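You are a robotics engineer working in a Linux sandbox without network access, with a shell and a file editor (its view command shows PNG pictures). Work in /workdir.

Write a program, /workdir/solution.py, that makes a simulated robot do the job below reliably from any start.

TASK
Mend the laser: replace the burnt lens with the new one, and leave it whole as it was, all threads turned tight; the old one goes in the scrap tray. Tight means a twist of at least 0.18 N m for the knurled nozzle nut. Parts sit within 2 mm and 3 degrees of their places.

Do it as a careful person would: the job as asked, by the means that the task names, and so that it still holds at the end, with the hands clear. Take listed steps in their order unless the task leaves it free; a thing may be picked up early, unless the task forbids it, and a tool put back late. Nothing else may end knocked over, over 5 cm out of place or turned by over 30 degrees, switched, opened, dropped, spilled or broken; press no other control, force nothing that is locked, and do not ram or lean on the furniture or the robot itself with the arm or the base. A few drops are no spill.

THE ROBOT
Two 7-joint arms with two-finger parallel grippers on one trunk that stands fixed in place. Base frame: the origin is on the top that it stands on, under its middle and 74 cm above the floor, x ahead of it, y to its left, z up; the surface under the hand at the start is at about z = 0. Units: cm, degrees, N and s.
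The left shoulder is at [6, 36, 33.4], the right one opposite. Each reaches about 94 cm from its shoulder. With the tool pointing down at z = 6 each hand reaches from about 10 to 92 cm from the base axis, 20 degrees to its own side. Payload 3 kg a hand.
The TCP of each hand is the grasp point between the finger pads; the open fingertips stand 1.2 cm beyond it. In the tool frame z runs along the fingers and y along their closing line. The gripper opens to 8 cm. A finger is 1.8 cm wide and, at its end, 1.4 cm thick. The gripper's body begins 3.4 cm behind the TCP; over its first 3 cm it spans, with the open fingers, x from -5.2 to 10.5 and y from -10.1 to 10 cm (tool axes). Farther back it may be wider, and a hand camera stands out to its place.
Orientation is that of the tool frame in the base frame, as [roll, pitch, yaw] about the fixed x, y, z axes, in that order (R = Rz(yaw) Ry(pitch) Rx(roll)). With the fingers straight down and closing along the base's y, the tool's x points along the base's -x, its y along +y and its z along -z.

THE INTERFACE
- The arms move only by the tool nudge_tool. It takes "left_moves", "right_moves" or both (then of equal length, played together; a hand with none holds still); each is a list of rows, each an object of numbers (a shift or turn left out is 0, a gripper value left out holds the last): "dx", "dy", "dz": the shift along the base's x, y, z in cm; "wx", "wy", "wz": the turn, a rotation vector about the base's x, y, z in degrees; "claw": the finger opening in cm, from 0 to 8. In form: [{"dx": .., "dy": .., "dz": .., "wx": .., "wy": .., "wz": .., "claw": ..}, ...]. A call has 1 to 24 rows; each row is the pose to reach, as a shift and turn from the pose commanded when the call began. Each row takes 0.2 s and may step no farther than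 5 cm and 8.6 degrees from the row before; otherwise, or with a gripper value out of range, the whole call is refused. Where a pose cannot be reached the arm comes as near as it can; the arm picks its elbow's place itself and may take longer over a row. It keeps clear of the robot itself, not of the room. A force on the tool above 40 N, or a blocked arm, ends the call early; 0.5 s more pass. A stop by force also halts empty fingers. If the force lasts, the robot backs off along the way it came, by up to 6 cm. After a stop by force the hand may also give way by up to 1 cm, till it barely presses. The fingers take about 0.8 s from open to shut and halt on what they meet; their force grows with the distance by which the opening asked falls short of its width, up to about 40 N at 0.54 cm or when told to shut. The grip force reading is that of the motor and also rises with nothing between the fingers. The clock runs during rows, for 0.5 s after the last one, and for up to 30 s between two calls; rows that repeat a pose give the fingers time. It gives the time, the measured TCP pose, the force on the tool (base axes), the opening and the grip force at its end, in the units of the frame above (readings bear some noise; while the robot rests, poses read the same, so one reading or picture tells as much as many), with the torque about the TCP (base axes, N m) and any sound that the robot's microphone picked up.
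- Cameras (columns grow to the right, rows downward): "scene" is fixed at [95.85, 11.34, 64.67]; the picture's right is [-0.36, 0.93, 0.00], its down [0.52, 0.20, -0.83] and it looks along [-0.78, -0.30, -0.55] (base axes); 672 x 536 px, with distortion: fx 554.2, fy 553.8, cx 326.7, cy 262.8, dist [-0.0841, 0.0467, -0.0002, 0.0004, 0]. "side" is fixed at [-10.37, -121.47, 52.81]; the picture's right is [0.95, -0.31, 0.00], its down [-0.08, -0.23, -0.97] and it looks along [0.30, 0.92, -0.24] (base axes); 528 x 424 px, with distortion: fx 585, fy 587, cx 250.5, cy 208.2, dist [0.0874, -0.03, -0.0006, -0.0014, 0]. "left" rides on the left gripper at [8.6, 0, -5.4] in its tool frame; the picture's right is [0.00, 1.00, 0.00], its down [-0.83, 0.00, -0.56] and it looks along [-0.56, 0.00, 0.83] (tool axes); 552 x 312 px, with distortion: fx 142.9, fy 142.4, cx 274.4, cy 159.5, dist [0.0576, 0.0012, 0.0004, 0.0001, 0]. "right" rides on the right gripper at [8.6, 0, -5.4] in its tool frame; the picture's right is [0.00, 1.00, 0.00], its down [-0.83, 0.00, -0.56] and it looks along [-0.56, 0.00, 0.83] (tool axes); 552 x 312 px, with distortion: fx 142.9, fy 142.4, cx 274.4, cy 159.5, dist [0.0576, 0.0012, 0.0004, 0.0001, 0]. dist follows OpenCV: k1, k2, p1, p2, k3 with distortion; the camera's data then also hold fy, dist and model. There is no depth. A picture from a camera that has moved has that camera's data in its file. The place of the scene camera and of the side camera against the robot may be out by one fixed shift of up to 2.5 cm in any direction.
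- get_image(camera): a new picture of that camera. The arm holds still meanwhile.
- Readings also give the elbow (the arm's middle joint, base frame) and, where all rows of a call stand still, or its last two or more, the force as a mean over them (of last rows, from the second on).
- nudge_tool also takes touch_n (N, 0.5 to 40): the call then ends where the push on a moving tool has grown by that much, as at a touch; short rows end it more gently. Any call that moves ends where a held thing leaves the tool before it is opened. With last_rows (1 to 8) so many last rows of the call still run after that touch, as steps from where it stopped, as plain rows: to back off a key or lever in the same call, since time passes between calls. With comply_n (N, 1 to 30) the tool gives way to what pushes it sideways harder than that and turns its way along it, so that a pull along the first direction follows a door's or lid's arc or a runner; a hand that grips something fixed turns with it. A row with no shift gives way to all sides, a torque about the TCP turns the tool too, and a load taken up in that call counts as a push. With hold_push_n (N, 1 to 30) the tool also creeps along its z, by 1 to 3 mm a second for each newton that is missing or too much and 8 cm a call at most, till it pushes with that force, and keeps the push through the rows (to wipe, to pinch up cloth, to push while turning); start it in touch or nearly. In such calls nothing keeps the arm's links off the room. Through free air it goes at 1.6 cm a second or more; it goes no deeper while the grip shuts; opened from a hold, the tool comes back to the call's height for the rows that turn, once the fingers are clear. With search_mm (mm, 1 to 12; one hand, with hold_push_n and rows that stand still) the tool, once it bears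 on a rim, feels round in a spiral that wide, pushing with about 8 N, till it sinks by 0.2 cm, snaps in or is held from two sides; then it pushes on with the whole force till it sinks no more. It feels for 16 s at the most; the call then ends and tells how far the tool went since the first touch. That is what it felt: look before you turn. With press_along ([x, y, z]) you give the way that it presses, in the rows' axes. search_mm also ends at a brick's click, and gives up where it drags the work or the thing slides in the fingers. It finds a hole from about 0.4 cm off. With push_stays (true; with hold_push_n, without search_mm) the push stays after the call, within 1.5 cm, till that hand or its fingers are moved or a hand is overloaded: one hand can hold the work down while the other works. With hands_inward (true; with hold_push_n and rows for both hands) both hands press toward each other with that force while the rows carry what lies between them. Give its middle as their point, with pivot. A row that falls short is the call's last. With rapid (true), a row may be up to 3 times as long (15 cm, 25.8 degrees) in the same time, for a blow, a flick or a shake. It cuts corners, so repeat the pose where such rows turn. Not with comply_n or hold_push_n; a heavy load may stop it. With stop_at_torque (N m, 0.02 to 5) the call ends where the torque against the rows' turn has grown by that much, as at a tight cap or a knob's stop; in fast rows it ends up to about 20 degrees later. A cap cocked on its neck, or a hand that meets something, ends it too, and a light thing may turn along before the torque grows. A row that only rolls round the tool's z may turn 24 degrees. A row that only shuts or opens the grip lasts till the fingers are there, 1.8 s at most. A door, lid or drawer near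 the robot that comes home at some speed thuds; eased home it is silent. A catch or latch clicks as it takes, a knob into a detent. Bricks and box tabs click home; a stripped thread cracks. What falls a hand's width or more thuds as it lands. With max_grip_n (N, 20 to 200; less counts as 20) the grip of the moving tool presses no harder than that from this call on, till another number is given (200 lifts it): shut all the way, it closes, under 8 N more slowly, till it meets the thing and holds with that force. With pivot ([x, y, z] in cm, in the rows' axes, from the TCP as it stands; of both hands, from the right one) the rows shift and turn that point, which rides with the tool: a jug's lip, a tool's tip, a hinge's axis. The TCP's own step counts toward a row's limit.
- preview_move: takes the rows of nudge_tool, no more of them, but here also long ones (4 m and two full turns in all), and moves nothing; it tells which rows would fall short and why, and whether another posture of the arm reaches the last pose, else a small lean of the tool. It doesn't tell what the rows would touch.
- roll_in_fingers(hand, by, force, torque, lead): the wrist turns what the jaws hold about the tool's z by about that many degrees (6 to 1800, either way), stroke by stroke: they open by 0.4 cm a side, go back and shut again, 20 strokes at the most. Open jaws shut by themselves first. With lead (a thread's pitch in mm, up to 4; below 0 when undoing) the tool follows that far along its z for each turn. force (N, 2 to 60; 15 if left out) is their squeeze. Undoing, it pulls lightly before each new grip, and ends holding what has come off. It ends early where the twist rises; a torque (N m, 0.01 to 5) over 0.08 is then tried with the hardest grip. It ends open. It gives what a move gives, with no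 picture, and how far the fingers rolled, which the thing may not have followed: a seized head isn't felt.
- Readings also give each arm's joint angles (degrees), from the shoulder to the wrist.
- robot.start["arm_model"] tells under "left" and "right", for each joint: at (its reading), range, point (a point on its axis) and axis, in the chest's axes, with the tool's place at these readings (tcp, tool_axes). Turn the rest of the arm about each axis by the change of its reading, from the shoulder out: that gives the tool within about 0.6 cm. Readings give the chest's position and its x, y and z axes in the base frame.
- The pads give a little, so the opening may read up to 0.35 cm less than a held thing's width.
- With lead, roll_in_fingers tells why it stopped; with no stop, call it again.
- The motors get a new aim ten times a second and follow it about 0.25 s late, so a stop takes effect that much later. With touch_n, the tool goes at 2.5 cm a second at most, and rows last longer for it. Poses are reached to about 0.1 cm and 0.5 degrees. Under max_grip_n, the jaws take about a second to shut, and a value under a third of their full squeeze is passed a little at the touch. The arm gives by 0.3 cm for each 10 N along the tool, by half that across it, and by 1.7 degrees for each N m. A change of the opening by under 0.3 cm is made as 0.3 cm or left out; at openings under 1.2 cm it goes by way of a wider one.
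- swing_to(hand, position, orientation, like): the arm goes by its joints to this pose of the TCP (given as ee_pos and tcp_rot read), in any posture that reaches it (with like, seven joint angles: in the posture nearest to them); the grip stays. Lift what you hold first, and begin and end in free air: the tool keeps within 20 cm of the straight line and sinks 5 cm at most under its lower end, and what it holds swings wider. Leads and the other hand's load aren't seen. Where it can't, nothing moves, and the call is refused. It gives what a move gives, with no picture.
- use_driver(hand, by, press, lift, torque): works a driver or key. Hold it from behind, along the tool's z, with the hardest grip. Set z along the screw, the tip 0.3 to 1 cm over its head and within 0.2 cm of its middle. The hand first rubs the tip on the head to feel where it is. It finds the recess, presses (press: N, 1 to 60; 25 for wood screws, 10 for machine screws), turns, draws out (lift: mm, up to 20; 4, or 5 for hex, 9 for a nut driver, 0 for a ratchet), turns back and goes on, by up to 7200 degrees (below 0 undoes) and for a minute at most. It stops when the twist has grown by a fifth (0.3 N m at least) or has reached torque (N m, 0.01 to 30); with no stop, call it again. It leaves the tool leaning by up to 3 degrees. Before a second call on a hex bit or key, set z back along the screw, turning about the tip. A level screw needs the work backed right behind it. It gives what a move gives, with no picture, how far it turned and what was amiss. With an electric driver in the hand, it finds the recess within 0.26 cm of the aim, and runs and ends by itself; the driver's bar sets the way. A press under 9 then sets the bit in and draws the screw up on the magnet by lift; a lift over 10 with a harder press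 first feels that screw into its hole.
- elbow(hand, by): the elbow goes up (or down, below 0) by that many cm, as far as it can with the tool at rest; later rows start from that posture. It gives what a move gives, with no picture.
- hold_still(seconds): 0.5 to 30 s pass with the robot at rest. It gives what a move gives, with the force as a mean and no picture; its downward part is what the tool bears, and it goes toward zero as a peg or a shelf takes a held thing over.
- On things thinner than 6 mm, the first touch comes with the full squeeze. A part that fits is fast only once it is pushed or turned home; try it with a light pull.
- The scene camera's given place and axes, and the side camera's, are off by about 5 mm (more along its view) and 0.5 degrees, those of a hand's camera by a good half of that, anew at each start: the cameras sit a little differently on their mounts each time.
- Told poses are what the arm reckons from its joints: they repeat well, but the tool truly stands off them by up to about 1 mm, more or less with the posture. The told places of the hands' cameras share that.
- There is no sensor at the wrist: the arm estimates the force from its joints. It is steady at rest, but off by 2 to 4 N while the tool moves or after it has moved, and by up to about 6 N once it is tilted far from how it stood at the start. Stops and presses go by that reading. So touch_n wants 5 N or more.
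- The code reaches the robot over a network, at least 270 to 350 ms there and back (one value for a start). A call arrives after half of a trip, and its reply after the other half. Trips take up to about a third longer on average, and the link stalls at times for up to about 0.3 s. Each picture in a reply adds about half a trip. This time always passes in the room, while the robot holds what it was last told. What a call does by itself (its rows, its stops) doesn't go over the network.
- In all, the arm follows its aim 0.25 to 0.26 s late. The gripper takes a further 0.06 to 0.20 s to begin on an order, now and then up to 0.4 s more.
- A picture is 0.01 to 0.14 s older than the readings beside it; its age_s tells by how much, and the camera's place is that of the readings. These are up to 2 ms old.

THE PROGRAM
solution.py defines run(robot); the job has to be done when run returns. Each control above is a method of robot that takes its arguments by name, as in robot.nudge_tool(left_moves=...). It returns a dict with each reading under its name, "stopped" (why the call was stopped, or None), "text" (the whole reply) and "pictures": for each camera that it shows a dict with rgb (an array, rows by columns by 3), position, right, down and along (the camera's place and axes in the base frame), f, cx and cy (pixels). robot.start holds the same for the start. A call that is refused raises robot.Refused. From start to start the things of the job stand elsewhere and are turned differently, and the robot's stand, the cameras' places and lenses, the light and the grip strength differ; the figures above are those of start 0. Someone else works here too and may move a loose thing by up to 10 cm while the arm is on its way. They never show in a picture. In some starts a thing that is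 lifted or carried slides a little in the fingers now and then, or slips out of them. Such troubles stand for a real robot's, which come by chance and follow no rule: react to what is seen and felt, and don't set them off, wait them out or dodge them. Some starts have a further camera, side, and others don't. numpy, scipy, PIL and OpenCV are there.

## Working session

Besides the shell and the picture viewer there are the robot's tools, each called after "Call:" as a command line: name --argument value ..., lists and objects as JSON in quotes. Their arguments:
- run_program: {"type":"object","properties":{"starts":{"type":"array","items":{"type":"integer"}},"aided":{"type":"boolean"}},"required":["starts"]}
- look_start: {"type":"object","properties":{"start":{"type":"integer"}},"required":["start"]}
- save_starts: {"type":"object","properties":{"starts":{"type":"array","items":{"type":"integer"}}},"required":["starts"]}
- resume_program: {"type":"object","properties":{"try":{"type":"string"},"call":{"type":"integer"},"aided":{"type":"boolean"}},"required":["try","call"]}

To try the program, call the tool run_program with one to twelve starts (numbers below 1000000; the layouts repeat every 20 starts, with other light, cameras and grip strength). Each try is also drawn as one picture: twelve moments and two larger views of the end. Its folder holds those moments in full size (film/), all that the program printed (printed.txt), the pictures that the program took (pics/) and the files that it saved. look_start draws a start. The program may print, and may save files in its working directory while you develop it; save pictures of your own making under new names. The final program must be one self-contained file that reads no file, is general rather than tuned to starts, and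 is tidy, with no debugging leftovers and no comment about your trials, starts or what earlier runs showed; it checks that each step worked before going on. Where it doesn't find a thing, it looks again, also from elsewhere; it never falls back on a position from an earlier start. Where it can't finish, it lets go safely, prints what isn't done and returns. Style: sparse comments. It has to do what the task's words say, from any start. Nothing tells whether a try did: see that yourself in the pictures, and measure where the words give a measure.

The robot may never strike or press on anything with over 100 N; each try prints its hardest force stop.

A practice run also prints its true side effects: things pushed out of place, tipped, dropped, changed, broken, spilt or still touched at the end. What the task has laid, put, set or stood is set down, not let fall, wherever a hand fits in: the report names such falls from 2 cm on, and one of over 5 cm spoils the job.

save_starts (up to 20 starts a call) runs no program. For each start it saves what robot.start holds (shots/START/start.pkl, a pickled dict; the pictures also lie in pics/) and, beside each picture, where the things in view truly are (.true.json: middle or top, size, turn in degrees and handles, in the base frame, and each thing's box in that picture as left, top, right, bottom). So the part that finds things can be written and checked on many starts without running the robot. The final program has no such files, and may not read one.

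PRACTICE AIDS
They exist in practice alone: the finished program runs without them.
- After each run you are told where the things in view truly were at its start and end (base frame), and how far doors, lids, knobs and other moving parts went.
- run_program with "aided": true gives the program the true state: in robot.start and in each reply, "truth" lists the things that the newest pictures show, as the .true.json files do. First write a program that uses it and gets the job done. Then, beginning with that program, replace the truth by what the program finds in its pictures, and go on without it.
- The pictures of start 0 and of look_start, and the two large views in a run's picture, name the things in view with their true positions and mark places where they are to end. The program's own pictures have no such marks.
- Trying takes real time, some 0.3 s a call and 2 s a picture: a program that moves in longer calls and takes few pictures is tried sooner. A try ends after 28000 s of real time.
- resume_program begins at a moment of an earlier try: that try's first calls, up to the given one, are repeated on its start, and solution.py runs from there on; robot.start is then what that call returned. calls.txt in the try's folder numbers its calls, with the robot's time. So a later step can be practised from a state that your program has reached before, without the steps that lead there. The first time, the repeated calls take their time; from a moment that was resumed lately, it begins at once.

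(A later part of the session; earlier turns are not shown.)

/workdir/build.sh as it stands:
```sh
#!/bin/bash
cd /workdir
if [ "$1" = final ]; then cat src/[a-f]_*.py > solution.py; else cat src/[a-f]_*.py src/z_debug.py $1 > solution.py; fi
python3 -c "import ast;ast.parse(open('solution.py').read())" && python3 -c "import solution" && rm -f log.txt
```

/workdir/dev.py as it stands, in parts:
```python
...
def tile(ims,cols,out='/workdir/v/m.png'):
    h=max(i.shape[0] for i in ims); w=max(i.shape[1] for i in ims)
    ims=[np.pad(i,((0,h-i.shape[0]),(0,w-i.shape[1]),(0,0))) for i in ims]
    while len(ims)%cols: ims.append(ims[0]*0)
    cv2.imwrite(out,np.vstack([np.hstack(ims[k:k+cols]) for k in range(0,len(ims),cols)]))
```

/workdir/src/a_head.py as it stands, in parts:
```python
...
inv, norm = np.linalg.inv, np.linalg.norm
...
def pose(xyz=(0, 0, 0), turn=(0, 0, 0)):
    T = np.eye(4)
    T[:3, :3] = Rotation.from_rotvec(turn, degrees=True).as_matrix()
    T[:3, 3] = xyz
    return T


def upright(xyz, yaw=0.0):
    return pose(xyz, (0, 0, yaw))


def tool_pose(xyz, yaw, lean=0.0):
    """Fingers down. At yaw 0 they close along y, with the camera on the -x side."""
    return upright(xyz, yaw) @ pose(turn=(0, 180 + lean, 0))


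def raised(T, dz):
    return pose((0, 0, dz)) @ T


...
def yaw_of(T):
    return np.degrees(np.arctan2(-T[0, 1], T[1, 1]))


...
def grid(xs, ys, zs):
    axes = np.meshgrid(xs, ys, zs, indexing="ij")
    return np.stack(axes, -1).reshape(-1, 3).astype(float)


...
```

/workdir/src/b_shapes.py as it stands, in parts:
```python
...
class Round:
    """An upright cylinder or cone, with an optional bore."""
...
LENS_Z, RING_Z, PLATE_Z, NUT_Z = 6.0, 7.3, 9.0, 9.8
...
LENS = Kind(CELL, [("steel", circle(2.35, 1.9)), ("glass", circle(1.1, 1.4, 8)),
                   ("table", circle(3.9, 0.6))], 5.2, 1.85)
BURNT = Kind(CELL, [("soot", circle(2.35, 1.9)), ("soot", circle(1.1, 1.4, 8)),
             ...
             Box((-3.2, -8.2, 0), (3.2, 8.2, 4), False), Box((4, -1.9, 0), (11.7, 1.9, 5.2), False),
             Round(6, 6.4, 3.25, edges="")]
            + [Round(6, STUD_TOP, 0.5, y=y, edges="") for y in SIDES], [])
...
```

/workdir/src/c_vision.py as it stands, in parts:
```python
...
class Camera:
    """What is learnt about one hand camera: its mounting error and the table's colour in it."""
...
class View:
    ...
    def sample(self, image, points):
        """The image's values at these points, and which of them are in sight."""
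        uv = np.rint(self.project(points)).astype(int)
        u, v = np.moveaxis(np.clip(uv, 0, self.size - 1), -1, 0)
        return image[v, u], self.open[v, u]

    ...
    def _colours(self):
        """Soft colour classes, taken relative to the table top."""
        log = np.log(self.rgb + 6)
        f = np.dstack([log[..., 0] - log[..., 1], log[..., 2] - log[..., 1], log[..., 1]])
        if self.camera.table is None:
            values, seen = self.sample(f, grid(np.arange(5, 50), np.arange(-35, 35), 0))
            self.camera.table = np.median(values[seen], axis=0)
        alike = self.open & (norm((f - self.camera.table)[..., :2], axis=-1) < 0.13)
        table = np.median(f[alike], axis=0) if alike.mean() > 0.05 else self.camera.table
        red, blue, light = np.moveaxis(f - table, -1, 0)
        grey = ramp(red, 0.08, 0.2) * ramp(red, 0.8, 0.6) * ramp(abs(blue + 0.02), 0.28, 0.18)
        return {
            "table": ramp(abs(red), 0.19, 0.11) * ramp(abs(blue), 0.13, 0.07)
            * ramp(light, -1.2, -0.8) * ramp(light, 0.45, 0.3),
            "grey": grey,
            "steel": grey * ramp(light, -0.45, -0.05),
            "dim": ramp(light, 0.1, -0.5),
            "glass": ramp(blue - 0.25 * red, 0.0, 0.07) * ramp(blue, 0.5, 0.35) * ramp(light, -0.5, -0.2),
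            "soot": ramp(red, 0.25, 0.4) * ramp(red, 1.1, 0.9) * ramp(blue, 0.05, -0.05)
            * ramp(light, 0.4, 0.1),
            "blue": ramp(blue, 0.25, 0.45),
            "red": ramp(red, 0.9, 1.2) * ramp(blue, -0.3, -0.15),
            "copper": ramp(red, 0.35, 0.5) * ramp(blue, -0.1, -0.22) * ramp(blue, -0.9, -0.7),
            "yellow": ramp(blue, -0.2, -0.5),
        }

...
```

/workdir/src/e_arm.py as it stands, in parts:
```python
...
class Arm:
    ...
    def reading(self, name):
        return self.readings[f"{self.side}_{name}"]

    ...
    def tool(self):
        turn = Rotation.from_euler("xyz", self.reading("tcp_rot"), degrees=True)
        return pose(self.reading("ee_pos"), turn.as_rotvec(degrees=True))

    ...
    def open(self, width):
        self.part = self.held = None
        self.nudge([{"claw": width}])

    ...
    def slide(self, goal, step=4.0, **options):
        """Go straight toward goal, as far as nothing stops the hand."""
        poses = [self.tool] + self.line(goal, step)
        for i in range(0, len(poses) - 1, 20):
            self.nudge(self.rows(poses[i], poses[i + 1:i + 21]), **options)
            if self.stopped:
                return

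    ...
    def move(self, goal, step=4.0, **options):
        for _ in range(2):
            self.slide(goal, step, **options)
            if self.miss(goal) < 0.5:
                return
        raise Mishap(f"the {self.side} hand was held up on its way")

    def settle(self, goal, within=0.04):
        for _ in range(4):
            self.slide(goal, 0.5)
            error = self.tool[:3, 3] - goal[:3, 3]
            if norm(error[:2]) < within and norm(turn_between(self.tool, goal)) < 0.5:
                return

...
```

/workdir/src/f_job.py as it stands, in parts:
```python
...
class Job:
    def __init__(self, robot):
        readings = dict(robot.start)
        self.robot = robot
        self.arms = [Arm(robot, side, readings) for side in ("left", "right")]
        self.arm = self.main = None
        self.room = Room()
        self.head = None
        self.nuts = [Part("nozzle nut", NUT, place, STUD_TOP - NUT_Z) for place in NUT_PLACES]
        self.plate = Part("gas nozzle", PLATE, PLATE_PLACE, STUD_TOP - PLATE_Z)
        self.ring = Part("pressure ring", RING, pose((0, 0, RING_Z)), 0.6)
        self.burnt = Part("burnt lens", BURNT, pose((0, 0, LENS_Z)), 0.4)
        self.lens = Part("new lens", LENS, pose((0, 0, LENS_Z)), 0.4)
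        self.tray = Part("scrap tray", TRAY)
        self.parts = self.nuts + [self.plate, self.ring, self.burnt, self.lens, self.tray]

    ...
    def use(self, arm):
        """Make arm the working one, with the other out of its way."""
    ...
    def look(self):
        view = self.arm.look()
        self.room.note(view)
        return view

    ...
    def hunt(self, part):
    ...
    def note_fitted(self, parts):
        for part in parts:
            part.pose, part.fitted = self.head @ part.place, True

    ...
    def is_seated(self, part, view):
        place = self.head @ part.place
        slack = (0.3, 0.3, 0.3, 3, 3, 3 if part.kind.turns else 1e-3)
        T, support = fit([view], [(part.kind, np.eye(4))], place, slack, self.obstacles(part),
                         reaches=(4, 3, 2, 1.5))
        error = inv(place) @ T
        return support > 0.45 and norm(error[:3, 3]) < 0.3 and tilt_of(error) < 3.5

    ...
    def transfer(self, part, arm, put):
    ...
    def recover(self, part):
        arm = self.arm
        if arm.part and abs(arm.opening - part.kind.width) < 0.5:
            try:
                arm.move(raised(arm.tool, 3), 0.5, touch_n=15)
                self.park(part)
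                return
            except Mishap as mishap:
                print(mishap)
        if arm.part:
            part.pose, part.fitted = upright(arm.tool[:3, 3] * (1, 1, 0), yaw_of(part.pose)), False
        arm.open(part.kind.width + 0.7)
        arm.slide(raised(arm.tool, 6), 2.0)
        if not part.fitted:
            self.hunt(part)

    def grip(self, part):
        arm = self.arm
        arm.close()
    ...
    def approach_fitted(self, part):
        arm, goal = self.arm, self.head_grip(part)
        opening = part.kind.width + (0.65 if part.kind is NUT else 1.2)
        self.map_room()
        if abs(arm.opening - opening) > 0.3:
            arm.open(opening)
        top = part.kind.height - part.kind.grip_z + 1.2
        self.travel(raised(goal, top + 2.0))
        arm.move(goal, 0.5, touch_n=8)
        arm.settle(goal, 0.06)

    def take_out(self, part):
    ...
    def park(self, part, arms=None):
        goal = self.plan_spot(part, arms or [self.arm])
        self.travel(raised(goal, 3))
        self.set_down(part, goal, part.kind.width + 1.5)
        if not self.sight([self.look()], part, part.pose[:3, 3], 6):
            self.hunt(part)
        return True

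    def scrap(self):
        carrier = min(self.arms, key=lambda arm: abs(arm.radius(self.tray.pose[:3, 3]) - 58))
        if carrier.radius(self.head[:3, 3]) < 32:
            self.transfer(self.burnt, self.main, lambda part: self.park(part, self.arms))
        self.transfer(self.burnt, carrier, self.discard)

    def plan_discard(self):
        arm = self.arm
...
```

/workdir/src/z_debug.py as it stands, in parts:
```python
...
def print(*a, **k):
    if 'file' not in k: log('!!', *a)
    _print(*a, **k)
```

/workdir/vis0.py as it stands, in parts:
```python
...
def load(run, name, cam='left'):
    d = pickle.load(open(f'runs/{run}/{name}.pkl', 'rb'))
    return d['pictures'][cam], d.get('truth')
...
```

```bash
cd /workdir && cat dev.py mont.py && sed -n '196p' runs/010_start13/log.txt && grep -n "152" runs/010_start13/calls.txt | head -3 | cut -c1-400; python3 - <<'E'
import pickle
for n in (14,15,16):
    d=pickle.load(open(f'runs/010_start1/v{n:03d}.pkl','rb')); print(n,d['table'],d['where'])
d=pickle.load(open(f'runs/010_start1/v005.pkl','rb')); print(d['table'])
E
```

```text
import sys,pickle,glob,time,json
src=''.join(open(f).read() for f in sorted(glob.glob('/workdir/src/[a-d]_*.py')))
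exec(src)
np.set_printoptions(precision=3,suppress=True,linewidth=200)
MOUNT=np.eye(4); a_=np.arctan2(0.56,0.8285)
MOUNT[:3]=np.array([[0,1,0],[-np.cos(a_),0,-np.sin(a_)],[-np.sin(a_),0,np.cos(a_)],[8.6,0,-5.4]]).T
def mkview(run,name,cam,opening=8.0,side='left'):
    d=pickle.load(open(f'/workdir/runs/{run}/{name}.pkl','rb')); p=d['pictures'][side]
    T=np.eye(4); T[:3]=np.array([p[k] for k in ("right","down","along","position")]).T
    v=View(p,cam,T@inv(MOUNT),opening); v.truth=d.get('truth'); v.raw=p['rgb']; return v
def overlay(v,pieces,T,others=(),sc=4,pad=14,box=None):
    P,D=visible_outline(v,pieces,T,others); uv=v.project(apply(T,P))
    lo=np.maximum(uv.min(0)-pad,0).astype(int); hi=np.minimum(uv.max(0)+pad,v.size).astype(int)
    if box is not None: lo,hi=np.array(box[:2]),np.array(box[2:])
    im=v.raw[lo[1]:hi[1],lo[0]:hi[0],::-1].copy()
    im[~v.open[lo[1]:hi[1],lo[0]:hi[0]],2]+=20
    im=cv2.resize(im,None,fx=sc,fy=sc,interpolation=cv2.INTER_CUBIC)
    for u in (uv-lo+0.5)*sc-0.5: cv2.circle(im,tuple(np.rint(u).astype(int)),1,(0,0,255),-1)
    return im
def tile(ims,cols,out='/workdir/v/m.png'):
    h=max(i.shape[0] for i in ims); w=max(i.shape[1] for i in ims)
    ims=[np.pad(i,((0,h-i.shape[0]),(0,w-i.shape[1]),(0,0))) for i in ims]
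    while len(ims)%cols: ims.append(ims[0]*0)
    cv2.imwrite(out,np.vstack([np.hstack(ims[k:k+cols]) for k in range(0,len(ims),cols)]))
import sys,cv2,numpy as np
out=sys.argv[1]; sc=float(sys.argv[2]); cols=int(sys.argv[3]); fs=sys.argv[4:]
crop=None
if fs[0].startswith('crop='):
    crop=[int(v) for v in fs[0][5:].split(',')]; fs=fs[1:]
ims=[]
for f in fs:
    i=cv2.imread(f)
    if crop: i=i[crop[1]:crop[3],crop[0]:crop[2]]
    i=cv2.resize(i,None,fx=sc,fy=sc,interpolation=cv2.INTER_CUBIC)
    lab=f.split('/')[1][:12]+' '+f.split('/')[-1][:-4] if f.startswith('runs') else f.split('/')[-1][:-4]
    cv2.putText(i,lab,(3,12),0,0.42,(0,255,255),1)
    ims.append(i)
h=max(i.shape[0] for i in ims); w=max(i.shape[1] for i in ims)
ims=[np.pad(i,((0,h-i.shape[0]),(0,w-i.shape[1]),(0,0))) for i in ims]
while len(ims)%cols: ims.append(ims[0]*0)
cv2.imwrite(out,np.vstack([np.hstack(ims[k:k+cols]) for k in range(0,len(ims),cols)]))
[325|152]    r move<approach_fitted<take_out [25.99  3.9   7.84] yaw 90.0 tilt 0.4 F [-0.6, -0.8, -0.2] Tz 0.06 w 6.41 g 0.0 q7 -18.8 stopped in row 7 (right hand): the force on the tool passed its limit at 40 N (the readings are from after the ['stops so far: 1, the hardest at 40 N']
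152:152 325.3 s nudge_tool
14 None measure_grip<take_out<transfer
15 [-0.17070436  0.12084913  4.6118083 ] look<discard<transfer
16 [-0.17070436  0.12084913  4.6118083 ] look<overviews<hunt
[-0.42327595  0.09358072  4.856269  ]
```

```bash
cd /workdir && cat >> dev.py <<'E'
def lv(run,n,cam=None):
    d=pickle.load(open(f'/workdir/runs/{run}/v{n:03d}.pkl','rb'))
    if cam is None:
        cam=Camera(); cam.error=np.array(d['error']); cam.table=d['table']
    v=View(d['picture'],cam,d['tool'],d['opening']); v.raw=d['picture']['rgb']; v.d=d; v.truth=d['truth']; return v
def show(vs,cols=2,sc=1.5,box=None):
    ims=[]
    for v in vs:
        im=v.raw[...,::-1]
        if box: im=im[box[1]:box[3],box[0]:box[2]]
        ims.append(cv2.resize(np.ascontiguousarray(im),None,fx=sc,fy=sc,interpolation=cv2.INTER_CUBIC))
    tile(ims,cols)
E
python3 - <<'E'
exec(open('/workdir/dev.py').read())
show([lv('010_start13',18),lv('010_start1',14),lv('010_start1',15),lv('010_start1',16)],2,1.5)
E
ls runs/010_start13 | head -50 | tr '\n' ' '; ls runs/010_start13/film
```

```text
calls.txt film film.png log.txt pics printed.txt solution.py v001.pkl v002.pkl v003.pkl v004.pkl v005.pkl v006.pkl v007.pkl v008.pkl v009.pkl v010.pkl v011.pkl v012.pkl v013.pkl v014.pkl v015.pkl v016.pkl v017.pkl v018.pkl v019.pkl v020.pkl v021.pkl v022.pkl v023.pkl v024.pkl v025.pkl v026.pkl v027.pkl v028.pkl 00_0s.png
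01_22s.png
02_48s.png
03_69s.png
04_93s.png
05_118s.png
06_148s.png
07_183s.png
08_221s.png
09_262s.png
10_330s.png
11_386s.png
```

View /workdir/v/m.png

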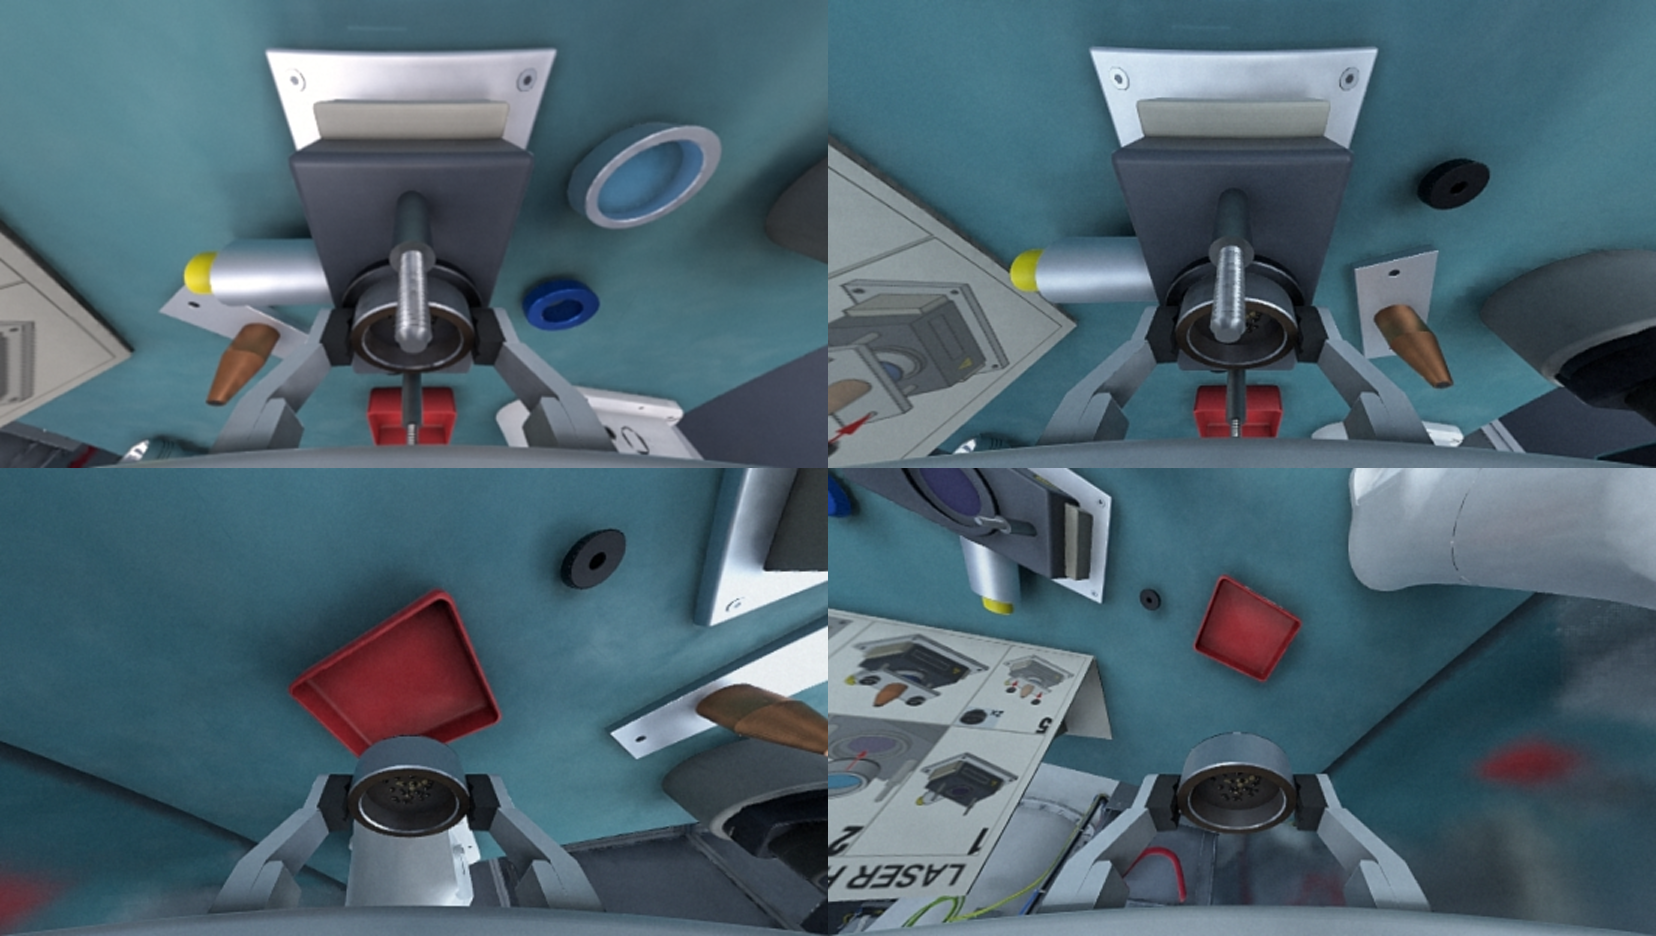

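```bash
cd /workdir && sed -n '166,330p' runs/010_start1/log.txt | grep -oE '^\[[0-9]+\|[0-9]+\] +r [a-z]+| w [0-9.]+ g [0-9.]+' | paste - - | awk '{printf "%s %s %s %s; ", $1,$3,$5,$7}'; python3 - <<'E'
exec(open('/workdir/dev.py').read())
show([lv('010_start1',n) for n in (15,16,17,19,23,27,33,39,43,45,46,48)],4,2.2,(190,150,370,270))
E
```

```text
[295|132] move 5.12 34.7; [297|134] move 5.12 34.0; [300|135] move 5.12 34.2; [302|136] move 5.12 34.1; [304|138] move 5.12 34.0; [309|140] move 5.1 33.0; [312|142] roll 5.05 30.6; [318|145] move 5.05 31.1; [320|146] move 5.05 31.3; [323|148] roll 5.05 31.0; [329|151] move 5.05 30.7; [330|152] move 5.05 31.5; [333|154] roll 5.05 31.5; [340|157] move 5.05 30.9; [341|158] move 5.05 31.1; [344|160] roll 5.05 31.3; [350|163] move 5.05 31.1; [353|164] move 5.05 31.7; [356|166] roll 4.97 28.8; [362|169] move 4.97 28.9; [364|171] move 4.97 28.3; [369|173] move 4.97 29.0; [372|175] roll 4.97 28.9; [378|178] move 4.97 29.1; [380|179] move 4.97 28.6; [383|181] roll 4.97 29.0; [389|184] move 4.97 28.8; [390|185] move 4.97 28.5; [394|187] roll 4.97 29.0; [400|190] move 4.97 29.2; [401|191] move 4.97 29.0; [404|193] roll 4.97 28.6; [410|196] move 4.97 28.1; [413|197] move 4.95 28.2; [416|199] roll 4.95 27.0; [421|202] move 4.95 27.8; [424|204] move 4.95 27.7; [428|206] move 4.95 28.1; [431|208] roll 4.95 28.1; [438|211] move 4.95 27.2; [439|212] move 4.95 27.9; [442|214] roll 4.95 27.3; [449|217] move 4.95 27.3; [450|218] move 4.95 27.6; [453|220] roll 4.95 27.5; [460|223] move 4.95 27.5; [461|224] move 4.95 26.9; [464|226] roll 4.95 27.8; [470|229] move 4.95 27.4; [472|230] move 4.95 27.7; [475|232] roll 0.85 0.2; 
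```

View /workdir/v/m.png

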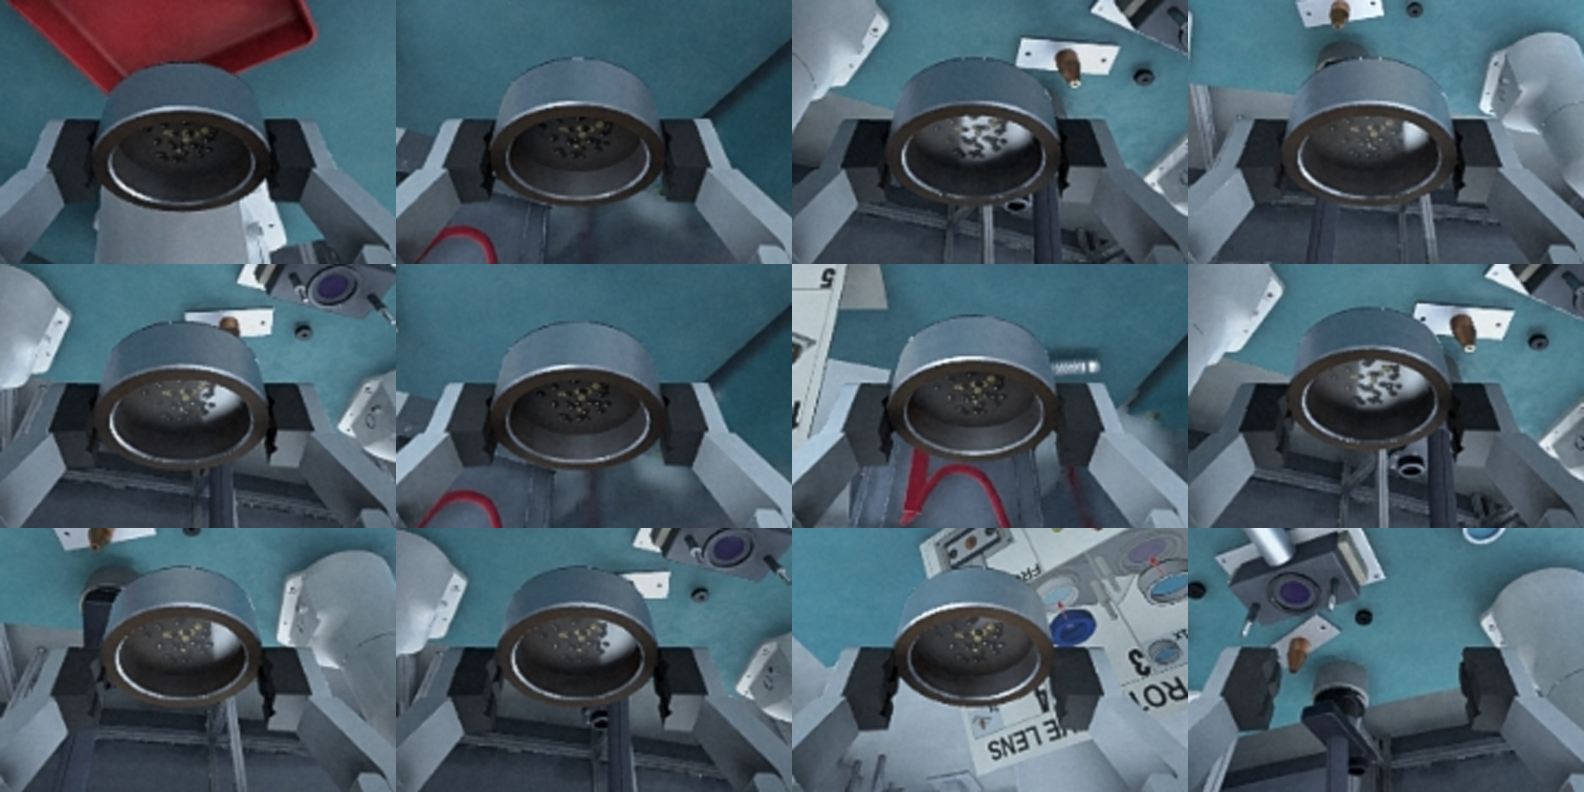

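```bash
cd /workdir && cat > x1.py <<'E'

def run(robot):
    readings = dict(robot.start)
    arm = Arm.__new__(Arm); arm.robot, arm.side, arm.readings = robot, 'right', readings
    arm.base=np.array([6,-36.]); arm.wrist_range=(-209,119); arm.wrist_sign=1; arm.part=None; arm.camera=Camera()
    class J: head=None
    STATE['job']=J; arm.held=None
    for w,yaw,dx in ((6.4,90,0),(8,90,0),(6.4,128,0),(8,128,0),(6.4,90,0.3),(6.4,105,0)):
        arm.open(w)
        arm.slide(tool_pose((25.99,3.95+dx,10),yaw),2)
        arm.slide(tool_pose((25.99,3.95+dx,8.2),yaw),0.5)
        arm.slide(tool_pose((25.99,3.95+dx,7.0),yaw),0.06,touch_n=5)
        print(w,yaw,dx,arm.tool[:3,3],arm.reading('contact_force'),arm.reading('wrist_torque'),arm.stopped)
        arm.slide(tool_pose((25.99,3.95+dx,10),yaw),1)
E
./build.sh x1.py
```

```text
(no output)
```

Call:
resume_program --try "runs/010_start13" --call 151 --aided true

```text
start 13: the program ran to its end; ended at 377 s after 30 calls; force stops 0; side effects: none; picture: runs/011_start13/film.png
truly, at the start (base frame, cm): lens middle [14.1, -0.5, 1.0], turned -116.0 degrees; pressure ring middle [26.0, 4.0, 8.1], turned -90.0 degrees; gas nozzle middle [26.0, 4.0, 12.0], turned -90.0 degrees; knurled nozzle nut middle [26.0, 9.5, 10.6], turned -90.0 degrees; knurled nozzle nut middle [26.0, -1.5, 10.6], turned -90.0 degrees; burnt lens middle [26.0, 4.0, 6.9], turned -90.0 degrees; scrap tray top [26.0, 34.0, 0.4], turned -90.0 degrees; leaflet middle [58.2, -5.2, 13.3], turned -101.0 degrees; torch middle [63.0, 48.0, 2.2], turned -70.0 degrees; scrap tray middle [26.0, 34.0, 1.4], turned -90.0 degrees
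truly, at the end (base frame, cm): lens middle [14.1, -0.5, 1.0], turned -116.0 degrees; pressure ring middle [13.9, 10.1, 0.9], turned -169.0 degrees; gas nozzle middle [40.0, 14.1, 3.0], turned -50.0 degrees; knurled nozzle nut middle [28.0, 20.0, 0.8], turned 48.0 degrees; knurled nozzle nut middle [32.0, -12.0, 0.8], turned -62.0 degrees; burnt lens middle [26.0, 4.0, 7.0], turned -90.0 degrees; scrap tray top [26.0, 34.0, 0.4], turned -90.0 degrees; scrap tray middle [26.0, 34.0, 1.4], turned -90.0 degrees; leaflet middle [58.2, -5.2, 13.3], turned -101.0 degrees
6.4 90 0 [26.    3.92  7.82] [0.2, 0.0, 1.2] [-0.2, -0.16, -0.06] stopped in row 9 (right hand): the force on the tool changed by as much as was asked; the commanded pose now lies on the row's line, as far along as the tool got
8 90 0 [26.02  3.92  7.21] [-0.3, 0.5, 1.4] [-0.16, -0.06, -0.02] stopped in row 20 (right hand): the force on the tool changed by as much as was asked; the commanded pose now lies on the row's line, as far along as the tool got
6.4 128 0 [26.03  3.96  7.81] [0.0, 0.3, 0.5] [-0.04, -0.15, 0.05] stopped in row 10 (right hand): the force on the tool changed by as much as was asked; the commanded pose now lies on the row's line, as far along as the tool got
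8 128 0 [26.07  4.02  7.21] [0.8, 0.6, 2.0] [-0.14, 0.08, 0.12] stopped in row 20 (right hand): the force on the tool changed by as much as was asked; the commanded pose now lies on the row's line, as far along as the tool got
6.4 90 0.3 [25.96  4.25  7.81] [0.3, 0.3, 0.5] [-0.1, -0.09, -0.07] stopped in row 12 (right hand): the force on the tool changed by as much as was asked; the commanded pose now lies on the row's line, as far along as the tool got
6.4 105 0 [25.97  3.94  7.82] [1.0, -0.3, 0.8] [-0.09, -0.12, -0.03] stopped in row 11 (right hand): the force on the tool changed by as much as was asked; the commanded pose now lies on the row's line, as far along as the tool got
```

```bash
cd /workdir && python3 - <<'E'
import re
def sub(f,a,b,c=1):
    s=open(f).read(); assert s.count(a)>=1,(f,a); open(f,'w').write(s.replace(a,b) if c==0 else s.replace(a,b,c))
b='src/b_shapes.py'
sub(b,'5.2, 1.85)','5.2, 1.97)',0)
sub(b,'Round(6, 6.4, 3.25','Round(6, 6.6, 3.25')
c='src/c_vision.py'
sub(c,'''            values, seen = self.sample(f, grid(np.arange(5, 50), np.arange(-35, 35), 0))
            self.camera.table = np.median(values[seen], axis=0)
''','''            values, seen = self.sample(f, grid(np.arange(5, 50, 1.5), np.arange(-35, 35, 1.5), 0))
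            close = norm(values[seen, None, :2] - values[seen, :2], axis=-1) < 0.08
            self.camera.table = np.median(values[seen][close[close.sum(1).argmax()]], axis=0)
''')
f='src/f_job.py'
sub(f,'pose((0, 0, LENS_Z)), 0.4)','pose((0, 0, LENS_Z)), 0.6)',0)
sub(f,'''        arm.move(goal, 0.5, touch_n=8)
        arm.settle(goal, 0.06)
''','''        arm.move(raised(goal, 0.5), 0.5, touch_n=8)
        arm.move(goal, 0.15, touch_n=6)
        arm.settle(goal, 0.08)
''')
sub(f,'''        if arm.part:
            part.pose, part.fitted = upright(arm.tool[:3, 3] * (1, 1, 0), yaw_of(part.pose)), False
        arm.open(part.kind.width + 0.7)
        arm.slide(raised(arm.tool, 6), 2.0)
        if not part.fitted:
            self.hunt(part)
''','''        if arm.part:
            part.pose, part.fitted = upright(arm.tool[:3, 3] * (1, 1, 0), yaw_of(part.pose)), False
        arm.open(part.kind.width + 0.7)
        arm.slide(raised(arm.tool, 4), 2.0)
        if norm((self.head @ part.place - part.pose)[:2, 3]) < 2 and self.is_seated(part, self.look()):
            self.note_fitted([part])
        if not part.fitted:
            self.hunt(part)
''')
sub(f,'''            self.transfer(self.burnt, self.main, lambda part: self.park(part, self.arms))
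''','''            self.transfer(self.burnt, self.main, lambda part: self.park(part, self.arms))
        self.use(carrier)
        self.hunt(self.tray)
''')
E
grep -nE '==|!!|->' runs/010_start4/log.txt | cut -c1-170 | sed -n '8,60p'
```

```text
81:[137|62] == transfer nozzle nut
119:[235|97] -> sight nozzle nut True [([20.0, 3.9, 0.8], -45.0, 0), ([32.1, -28.0, 0.8], 37.0, 0)]
120:[235|97] == transfer gas nozzle
130:[248|104] -> measure_grip gas nozzle False held [-0.08  0.13  2.86] tilt 0.1 [([21.0, -11.1, 12.0], -90.0, 0)]
143:[265|114] -> sight gas nozzle True [([32.1, 2.2, 3.0], -50.0, 0)]
144:[265|114] == transfer pressure ring
158:[280|125] -> measure_grip pressure ring False held [-0.13 -0.1   2.06] tilt 0.2 [([20.9, -11.0, 8.2], -90.0, 0)]
171:[298|135] -> sight pressure ring True [([9.8, -7.9, 0.9], -10.0, 0)]
172:[298|135] == transfer burnt lens
183:[310|143] -> measure_grip burnt lens False held [-0.12 -0.03  1.86] tilt 0.3 [([21.0, -11.0, 7.0], -90.0, 0)]
196:[328|153] -> sight burnt lens True [([12.3, 1.9, 1.0], 170.0, 0)]
197:[328|153] == transfer burnt lens
208:[338|163] !! there is no clear way to the burnt lens; trying again
209:[338|163] == recover burnt lens
212:[344|165] == hunt burnt lens
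220:[352|170] -> sight burnt lens False [([12.3, 1.9, 1.0], 170.0, 0)]
223:[352|170] -> sight burnt lens False [([12.3, 1.9, 1.0], 170.0, 0)]
232:[363|176] -> sight burnt lens False [([12.3, 1.9, 1.0], 170.0, 0)]
235:[363|176] -> sight burnt lens False [([12.3, 1.9, 1.0], 170.0, 0)]
244:[373|182] -> sight burnt lens False [([12.3, 1.9, 1.0], 170.0, 0)]
247:[373|182] -> sight burnt lens False [([12.3, 1.9, 1.0], 170.0, 0)]
256:[384|188] -> sight burnt lens True [([12.3, 1.9, 1.0], 170.0, 0)]
263:[389|192] -> sight burnt lens True [([12.3, 1.9, 1.0], 170.0, 0)]
270:[395|197] -> measure_grip burnt lens True held [ 0.42 -0.09  1.43] tilt 1.5 [([12.3, 2.0, 1.0], 170.0, 0)]
276:[400|201] -> sight scrap tray True [([21.0, 19.0, 1.4], -90.0, 0)]
280:[400|202] -> measure_grip burnt lens False held [ 0.36 -0.04  1.43] tilt 1.5 [([20.5, 18.9, 9.9], 150.0, 2)]
289:[413|210] == transfer new lens
299:[430|217] -> sight new lens True [([4.7, -20.3, 1.0], 161.0, 0)]
308:[437|223] -> measure_grip new lens False held [ 0.23 -0.06  1.74] tilt 12.0 [([4.6, -20.4, 1.0], 161.0, 0)]
322:[458|235] -> sight new lens False [([36.0, -24.3, 1.0], -39.0, 0)]
323:[458|235] == hunt new lens
333:[473|242] -> sight new lens True [([36.0, -24.3, 1.0], -39.0, 0)]
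340:[482|246] -> sight new lens True [([36.0, -24.3, 1.0], -39.0, 0)]
348:[488|251] -> measure_grip new lens False held [-0.   -0.13  1.89] tilt 0.3 [([36.0, -24.4, 1.0], -39.0, 0)]
356:[497|256] -> measure_grip new lens False held [-0.21 -0.1   1.89] tilt 0.3 [([21.1, -11.2, 9.2], -149.0, 0)]
363:[505|261] -> is_seated new lens True [([21.0, -11.0, 7.0], -149.0, 0)]
364:[505|261] == transfer pressure ring
373:[514|267] -> sight pressure ring True [([9.8, -7.9, 0.9], -10.0, 0)]
381:[520|272] -> measure_grip pressure ring False held [-0.03 -0.09  1.98] tilt 0.4 [([9.8, -8.0, 0.9], -10.0, 0)]
389:[529|277] -> measure_grip pressure ring False held [-0.29 -0.08  1.98] tilt 0.4 [([20.9, -11.1, 10.5], -100.0, 0)]
397:[538|283] -> is_seated pressure ring True [([21.0, -10.9, 8.2], -101.0, 0)]
398:[538|283] == transfer gas nozzle
407:[545|289] -> sight gas nozzle True [([32.1, 2.2, 3.0], -50.0, 0)]
415:[552|294] -> measure_grip gas nozzle False held [0.01 0.03 2.89] tilt 0.2 [([32.1, 2.2, 3.0], -50.0, 0)]
422:[558|298] -> measure_grip gas nozzle False held [-0.1   0.05  2.89] tilt 0.2 [([21.1, -11.0, 16.0], -90.0, 0)]
433:[574|307] -> is_seated gas nozzle True [([21.1, -11.1, 12.0], -90.0, 0)]
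434:[574|307] == transfer nozzle nut
441:[581|311] -> sight nozzle nut True [([20.0, 3.9, 0.8], -45.0, 0), ([32.1, -28.0, 0.8], 37.0, 0)]
451:[589|318] -> measure_grip nozzle nut False held [-0.12 -0.08  2.06] tilt 0.2 [([19.9, 3.9, 0.8], -45.0, 0), ([32.1, -28.0, 0.8], 37.0, 0)]
458:[596|322] -> measure_grip nozzle nut False held [ 0.21 -0.1   2.06] tilt 0.2 [([20.6, -5.5, 13.8], 44.0, 0), ([32.1, -28.0, 0.8], 37.0, 0)]
489:[691|351] -> is_seated nozzle nut True [([21.0, -5.5, 10.6], 84.0, 0), ([32.1, -28.0, 0.8], 37.0, 0)]
490:[691|351] == transfer nozzle nut
500:[702|358] -> sight nozzle nut True [([21.0, -5.5, 10.6], 84.0, 0), ([32.1, -28.0, 0.8], 37.0, 0)]
```

```bash
cd /workdir && sed -n '197,208p;263,280p;299,323p;340,356p' runs/010_start4/log.txt | cut -c1-220; python3 - <<'E'
exec(open('/workdir/dev.py').read())
import glob
for f in sorted(glob.glob('runs/010_start4/v*.pkl')):
    d=pickle.load(open(f,'rb')); print(f[-7:-4],d['where'].split('<')[0:2],d['part'],end='; ')
E
```

```text
[328|153] == transfer burnt lens
[331|154]    l move<use<transfer [12.05  1.96 32.05] yaw 169.4 tilt 0.6 F [-0.1, -0.3, -0.7] Tz 0.09 w 6.72 g 0.0 q7 -132.2  
[336|155]    l move<use<transfer [50.37 24.61 51.1 ] yaw -32.4 tilt 0.2 F [-2.1, -1.7, 1.0] Tz 0.16 w 6.72 g 0.0 q7 -27.8  
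[337|156]    l move<use<transfer [56.06 28.01 53.93] yaw -8.8 tilt 0.1 F [-1.6, 0.0, 1.2] Tz 0.08 w 6.72 g 0.2 q7 -4.4  
[338|157]    r open<pick_up<transfer [ 35.99 -56.    47.95] yaw -33.7 tilt 0.1 F [1.4, -0.5, -1.5] Tz 0.32 w 6.71 g 0.0 q7 4.5  
[338|158]    preview r [12.11  1.92  1.85] yaw 170 tilt 0 False
[338|159]    preview r [12.11  1.92  1.85] yaw -20 tilt 0 False
[338|160]    preview r [12.11  1.92  1.85] yaw 140 tilt 0 False
[338|161]    preview r [12.11  1.92  1.85] yaw -180 tilt 12 False
[338|162]    preview r [12.11  1.92  1.85] yaw -20 tilt 12 False
[338|163]    preview r [12.11  1.92  1.85] yaw 170 tilt 22 False
[338|163] !! there is no clear way to the burnt lens; trying again
[389|192] -> sight burnt lens True [([12.3, 1.9, 1.0], 170.0, 0)]
[391|193]    r move<pick_up<transfer [12.38  2.05  3.72] yaw 170.2 tilt 0.2 F [0.5, 1.1, 0.2] Tz -0.06 w 6.71 g 0.1 q7 -39.6  
[392|194]    r move<pick_up<transfer [12.45  2.01  1.81] yaw 169.9 tilt 0.1 F [1.3, 0.8, -0.7] Tz -0.04 w 6.71 g 0.0 q7 -35.5  
[393|195]    r settle<pick_up<transfer [12.49  2.06  1.87] yaw 169.9 tilt 0.1 F [1.5, 0.2, 0.0] Tz -0.1 w 6.71 g 0.0 q7 -35.6  
[395|196]    r close<grip<pick_up [12.45  2.04  1.85] yaw 169.9 tilt 0.1 F [1.4, 0.1, 0.3] Tz -0.12 w 5.12 g 44.5 q7 -35.6  
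[395|197] look 29 measure_grip<pick_up<transfer
[395|197]    fit measure_grip<pick_up<transfer at [12.88  2.06  0.42] d [ 0.4  -0.1  -0.42] [0.01 1.47 0.  ] support 0.47
[395|197] -> measure_grip burnt lens True held [ 0.42 -0.09  1.43] tilt 1.5 [([12.3, 2.0, 1.0], 170.0, 0)]
[397|198]    r move<pick_up<transfer [12.45  2.01  4.91] yaw 169.9 tilt 0.0 F [0.1, 0.7, -1.8] Tz 0.04 w 5.12 g 44.3 q7 -41.6  
[397|199]    preview r [20.66 18.75  1.84] yaw 150 tilt 1 True
[400|200]    r move<travel<discard [20.63 18.85 10.86] yaw 150.0 tilt 1.5 F [-0.5, -0.9, -1.1] Tz 0.01 w 5.12 g 44.9 q7 -43.7  
[400|201] look 30 look<discard<transfer
[400|201]    search [20.84 19.24  0.  ] yaw -0 score 0.87
[400|201] -> sight scrap tray True [([21.0, 19.0, 1.4], -90.0, 0)]
[400|202] look 31 measure_grip<discard<transfer
[400|202]    fit measure_grip<discard<transfer at [20.87 18.79  9.44] d [-0.11  0.03 -0.03] [ 0.08 -1.27 -0.  ] support 0.75
[400|202]    fit measure_grip<discard<transfer at [20.93 18.72  9.42] d [-0.06  0.05  0.  ] [0. 0. 0.] support 0.61
[400|202] -> measure_grip burnt lens False held [ 0.36 -0.04  1.43] tilt 1.5 [([20.5, 18.9, 9.9], 150.0, 2)]
[430|217] -> sight new lens True [([4.7, -20.3, 1.0], 161.0, 0)]
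[432|218]    l move<pick_up<transfer [  4.68 -20.44   3.66] yaw -79.9 tilt 12.0 F [-0.6, 0.1, 0.7] Tz 0.2 w 6.72 g 0.1 q7 48.4  
[433|219]    l move<pick_up<transfer [  4.61 -20.49   1.88] yaw -79.9 tilt 12.0 F [-0.1, 1.5, 0.8] Tz 0.17 w 6.72 g 0.1 q7 50.5  
[434|220]    l settle<pick_up<transfer [  4.59 -20.33   1.88] yaw -79.9 tilt 12.0 F [-0.1, -0.5, 1.3] Tz 0.14 w 6.72 g 0.0 q7 50.7  
[435|221]    l settle<pick_up<transfer [  4.6  -20.46   1.77] yaw -80.4 tilt 12.0 F [-0.7, -0.6, -0.2] Tz 0.13 w 6.72 g 0.1 q7 50.1  
[437|222]    l close<grip<pick_up [  4.6  -20.46   1.78] yaw -80.4 tilt 12.0 F [-0.6, -0.4, 0.0] Tz 0.12 w 5.12 g 44.8 q7 50.1  
[437|223] look 34 measure_grip<pick_up<transfer
[437|223]    fit measure_grip<pick_up<transfer at [  4.52 -20.64  -0.05] d [-0.21 -0.13  0.1 ] [ 0.11  1.4  -0.  ] support 0.79
[437|223]    fit measure_grip<pick_up<transfer at [  4.56 -20.61   0.03] d [-0.16 -0.08  0.  ] [-0.  0.  0.] support 0.72
[437|223] -> measure_grip new lens False held [ 0.23 -0.06  1.74] tilt 12.0 [([4.6, -20.4, 1.0], 161.0, 0)]
[440|224]    l move<pick_up<transfer [  4.62 -20.5    4.78] yaw -80.4 tilt 12.0 F [-0.2, -1.0, -1.0] Tz 0.03 w 5.12 g 44.6 q7 46.5  
[440|225]    preview l [10.14  1.94  1.75] yaw 180 tilt 12 False
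[440|226]    preview l [ 35.91 -24.13   1.75] yaw 80 tilt 12 True
[442|227]    l move<travel<park [  4.65 -20.48  13.79] yaw -80.4 tilt 11.9 F [0.7, -0.5, -1.7] Tz 0.01 w 5.12 g 44.9 q7 34.8  
[447|228]    l move<travel<park [ 28.69 -23.3   13.72] yaw 126.3 tilt 12.1 F [-0.8, 0.9, -1.2] Tz 0.15 w 5.12 g 44.6 q7 -140.4  
[449|229]    l move<travel<park [ 35.91 -24.11  13.69] yaw 79.8 tilt 12.2 F [-0.2, 0.5, -0.1] Tz 0.17 w 5.12 g 44.7 q7 -187.9  
[451|230]    l move<travel<park [ 35.85 -24.18   4.76] yaw 79.4 tilt 11.9 F [-1.8, -0.4, 0.6] Tz 0.2 w 5.12 g 44.1 q7 -186.8  
[453|231]    l move<set_down<park [ 35.94 -24.07   2.73] yaw 79.4 tilt 11.9 F [0.0, 0.3, 1.9] Tz 0.07 w 5.12 g 44.1 q7 -186.7  
[456|232]    l lower<set_down<park [ 35.99 -24.22   1.81] yaw 79.8 tilt 12.0 F [-2.2, -0.3, 1.4] Tz -0.09 w 5.12 g 45.0 q7 -186.4 stopped in row 11 (left hand): the force on the tool changed by as much as was asked; the 
[457|233]    l open<set_down<park [ 35.99 -24.11   1.79] yaw 79.8 tilt 12.0 F [-1.9, 0.3, 0.2] Tz -0.04 w 6.72 g 0.0 q7 -186.3  
[458|234]    l move<set_down<park [ 35.92 -24.09   6.3 ] yaw 79.8 tilt 12.0 F [-0.2, -0.5, -1.8] Tz 0.03 w 6.72 g 0.1 q7 -186.8  
[458|235] look 35 look<park<install
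[458|235]    search [ 42.08 -23.69   0.  ] yaw -0 score 0.44
[458|235] -> sight new lens False [([36.0, -24.3, 1.0], -39.0, 0)]
[458|235] == hunt new lens
[482|246] -> sight new lens True [([36.0, -24.3, 1.0], -39.0, 0)]
[484|247]    l move<pick_up<transfer [ 35.92 -24.54   3.7 ] yaw 20.0 tilt 0.1 F [-1.0, -2.2, 0.7] Tz -0.01 w 6.72 g 0.1 q7 91.0  
[485|248]    l move<pick_up<transfer [ 35.91 -24.43   1.79] yaw 20.0 tilt 0.1 F [-0.7, 0.3, 0.2] Tz 0.1 w 6.72 g 0.0 q7 91.2  
[486|249]    l settle<pick_up<transfer [ 35.91 -24.41   1.92] yaw 20.0 tilt 0.4 F [-2.0, 0.4, 0.6] Tz 0.05 w 6.72 g 0.0 q7 91.1  
[488|250]    l close<grip<pick_up [ 35.91 -24.4    1.89] yaw 20.0 tilt 0.3 F [-2.0, 0.0, 0.6] Tz 0.07 w 5.12 g 44.6 q7 91.1  
[488|251] look 39 measure_grip<pick_up<transfer
[488|251]    fit measure_grip<pick_up<transfer at [ 36.02 -24.51  -0.04] d [-0.08 -0.09  0.04] [-0.05 -0.16 -0.  ] support 0.93
[488|251]    fit measure_grip<pick_up<transfer at [ 35.95 -24.53   0.  ] d [-0.01 -0.08  0.  ] [-0.  0. -0.] support 0.87
[488|251] -> measure_grip new lens False held [-0.   -0.13  1.89] tilt 0.3 [([36.0, -24.4, 1.0], -39.0, 0)]
[490|252]    l move<pick_up<transfer [ 35.91 -24.38   4.85] yaw 20.0 tilt 0.3 F [-0.7, -1.9, -2.2] Tz 0.06 w 5.12 g 44.4 q7 90.7  
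[492|253]    l move<travel<install [ 35.86 -24.38  15.36] yaw 20.0 tilt 0.3 F [-1.0, -0.8, -1.2] Tz 0.05 w 5.12 g 44.4 q7 89.2  
[496|254]    l move<travel<install [ 21.1  -11.14  15.36] yaw -90.0 tilt 0.4 F [0.0, 0.7, -0.3] Tz 0.21 w 5.12 g 44.1 q7 -10.2  
[497|255]    l move<travel<install [ 21.09 -11.13  10.16] yaw -89.9 tilt 0.3 F [-1.8, -0.5, -1.4] Tz 0.21 w 5.12 g 44.7 q7 -2.1  
[497|256] look 40 measure_grip<install<transfer
[497|256]    fit measure_grip<install<transfer at [ 21.01 -11.56   8.14] d [-0.41  0.05  0.13] [ 0.03 -0.59 -0.  ] support 0.91
[497|256]    fit measure_grip<install<transfer at [ 20.98 -11.34   8.27] d [-0.21  0.03  0.  ] [-0.  0. -0.] support 0.76
[497|256] -> measure_grip new lens False held [-0.21 -0.1   1.89] tilt 0.3 [([21.1, -11.2, 9.2], -149.0, 0)]
001 ['look', 'overviews'] None; 002 ['look', 'overviews'] None; 003 ['look', 'calibrate'] None; 004 ['look', 'calibrate'] None; 005 ['look', 'calibrate'] None; 006 ['calibrate', 'survey'] None; 007 ['calibrate', 'survey'] None; 008 ['look', 'overviews'] None; 009 ['look', 'overviews'] None; 010 ['look', 'overviews'] None; 011 ['look', 'overviews'] None; 012 ['look', 'park'] None; 013 ['look', 'park'] None; 014 ['measure_grip', 'take_out'] gas nozzle; 015 ['look', 'park'] None; 016 ['measure_grip', 'take_out'] pressure ring; 017 ['look', 'park'] None; 018 ['measure_grip', 'take_out'] burnt lens; 019 ['look', 'park'] None; 020 ['look', 'overviews'] None; 021 ['look', 'overviews'] None; 022 ['look', 'overviews'] None; 023 ['look', 'overviews'] None; 024 ['look', 'overviews'] None; 025 ['look', 'overviews'] None; 026 ['look', 'overviews'] None; 027 ['look', 'overviews'] None; 028 ['look', 'pick_up'] None; 029 ['measure_grip', 'pick_up'] burnt lens; 030 ['look', 'discard'] burnt lens; 031 ['measure_grip',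 'discard'] burnt lens; 032 ['look', 'discard'] None; 033 ['look', 'pick_up'] None; 034 ['measure_grip', 'pick_up'] new lens; 035 ['look', 'park'] None; 036 ['look', 'overviews'] None; 037 ['look', 'overviews'] None; 038 ['look', 'pick_up'] None; 039 ['measure_grip', 'pick_up'] new lens; 040 ['measure_grip', 'install'] new lens; 041 ['look', 'install'] None; 042 ['look', 'pick_up'] None; 043 ['measure_grip', 'pick_up'] pressure ring; 044 ['measure_grip', 'install'] pressure ring; 045 ['look', 'install'] None; 046 ['look', 'pick_up'] None; 047 ['measure_grip', 'pick_up'] gas nozzle; 048 ['measure_grip', 'install'] gas nozzle; 049 ['look', 'install'] None; 050 ['look', 'pick_up'] None; 051 ['measure_grip', 'pick_up'] nozzle nut; 052 ['measure_grip', 'install'] nozzle nut; 053 ['look', 'install'] None; 054 ['look', 'pick_up'] None; 055 ['measure_grip', 'pick_up'] nozzle nut; 056 ['measure_grip', 'install'] nozzle nut; 057 ['look', 'install'] None; 058 ['look', 'finish'] None; 
```

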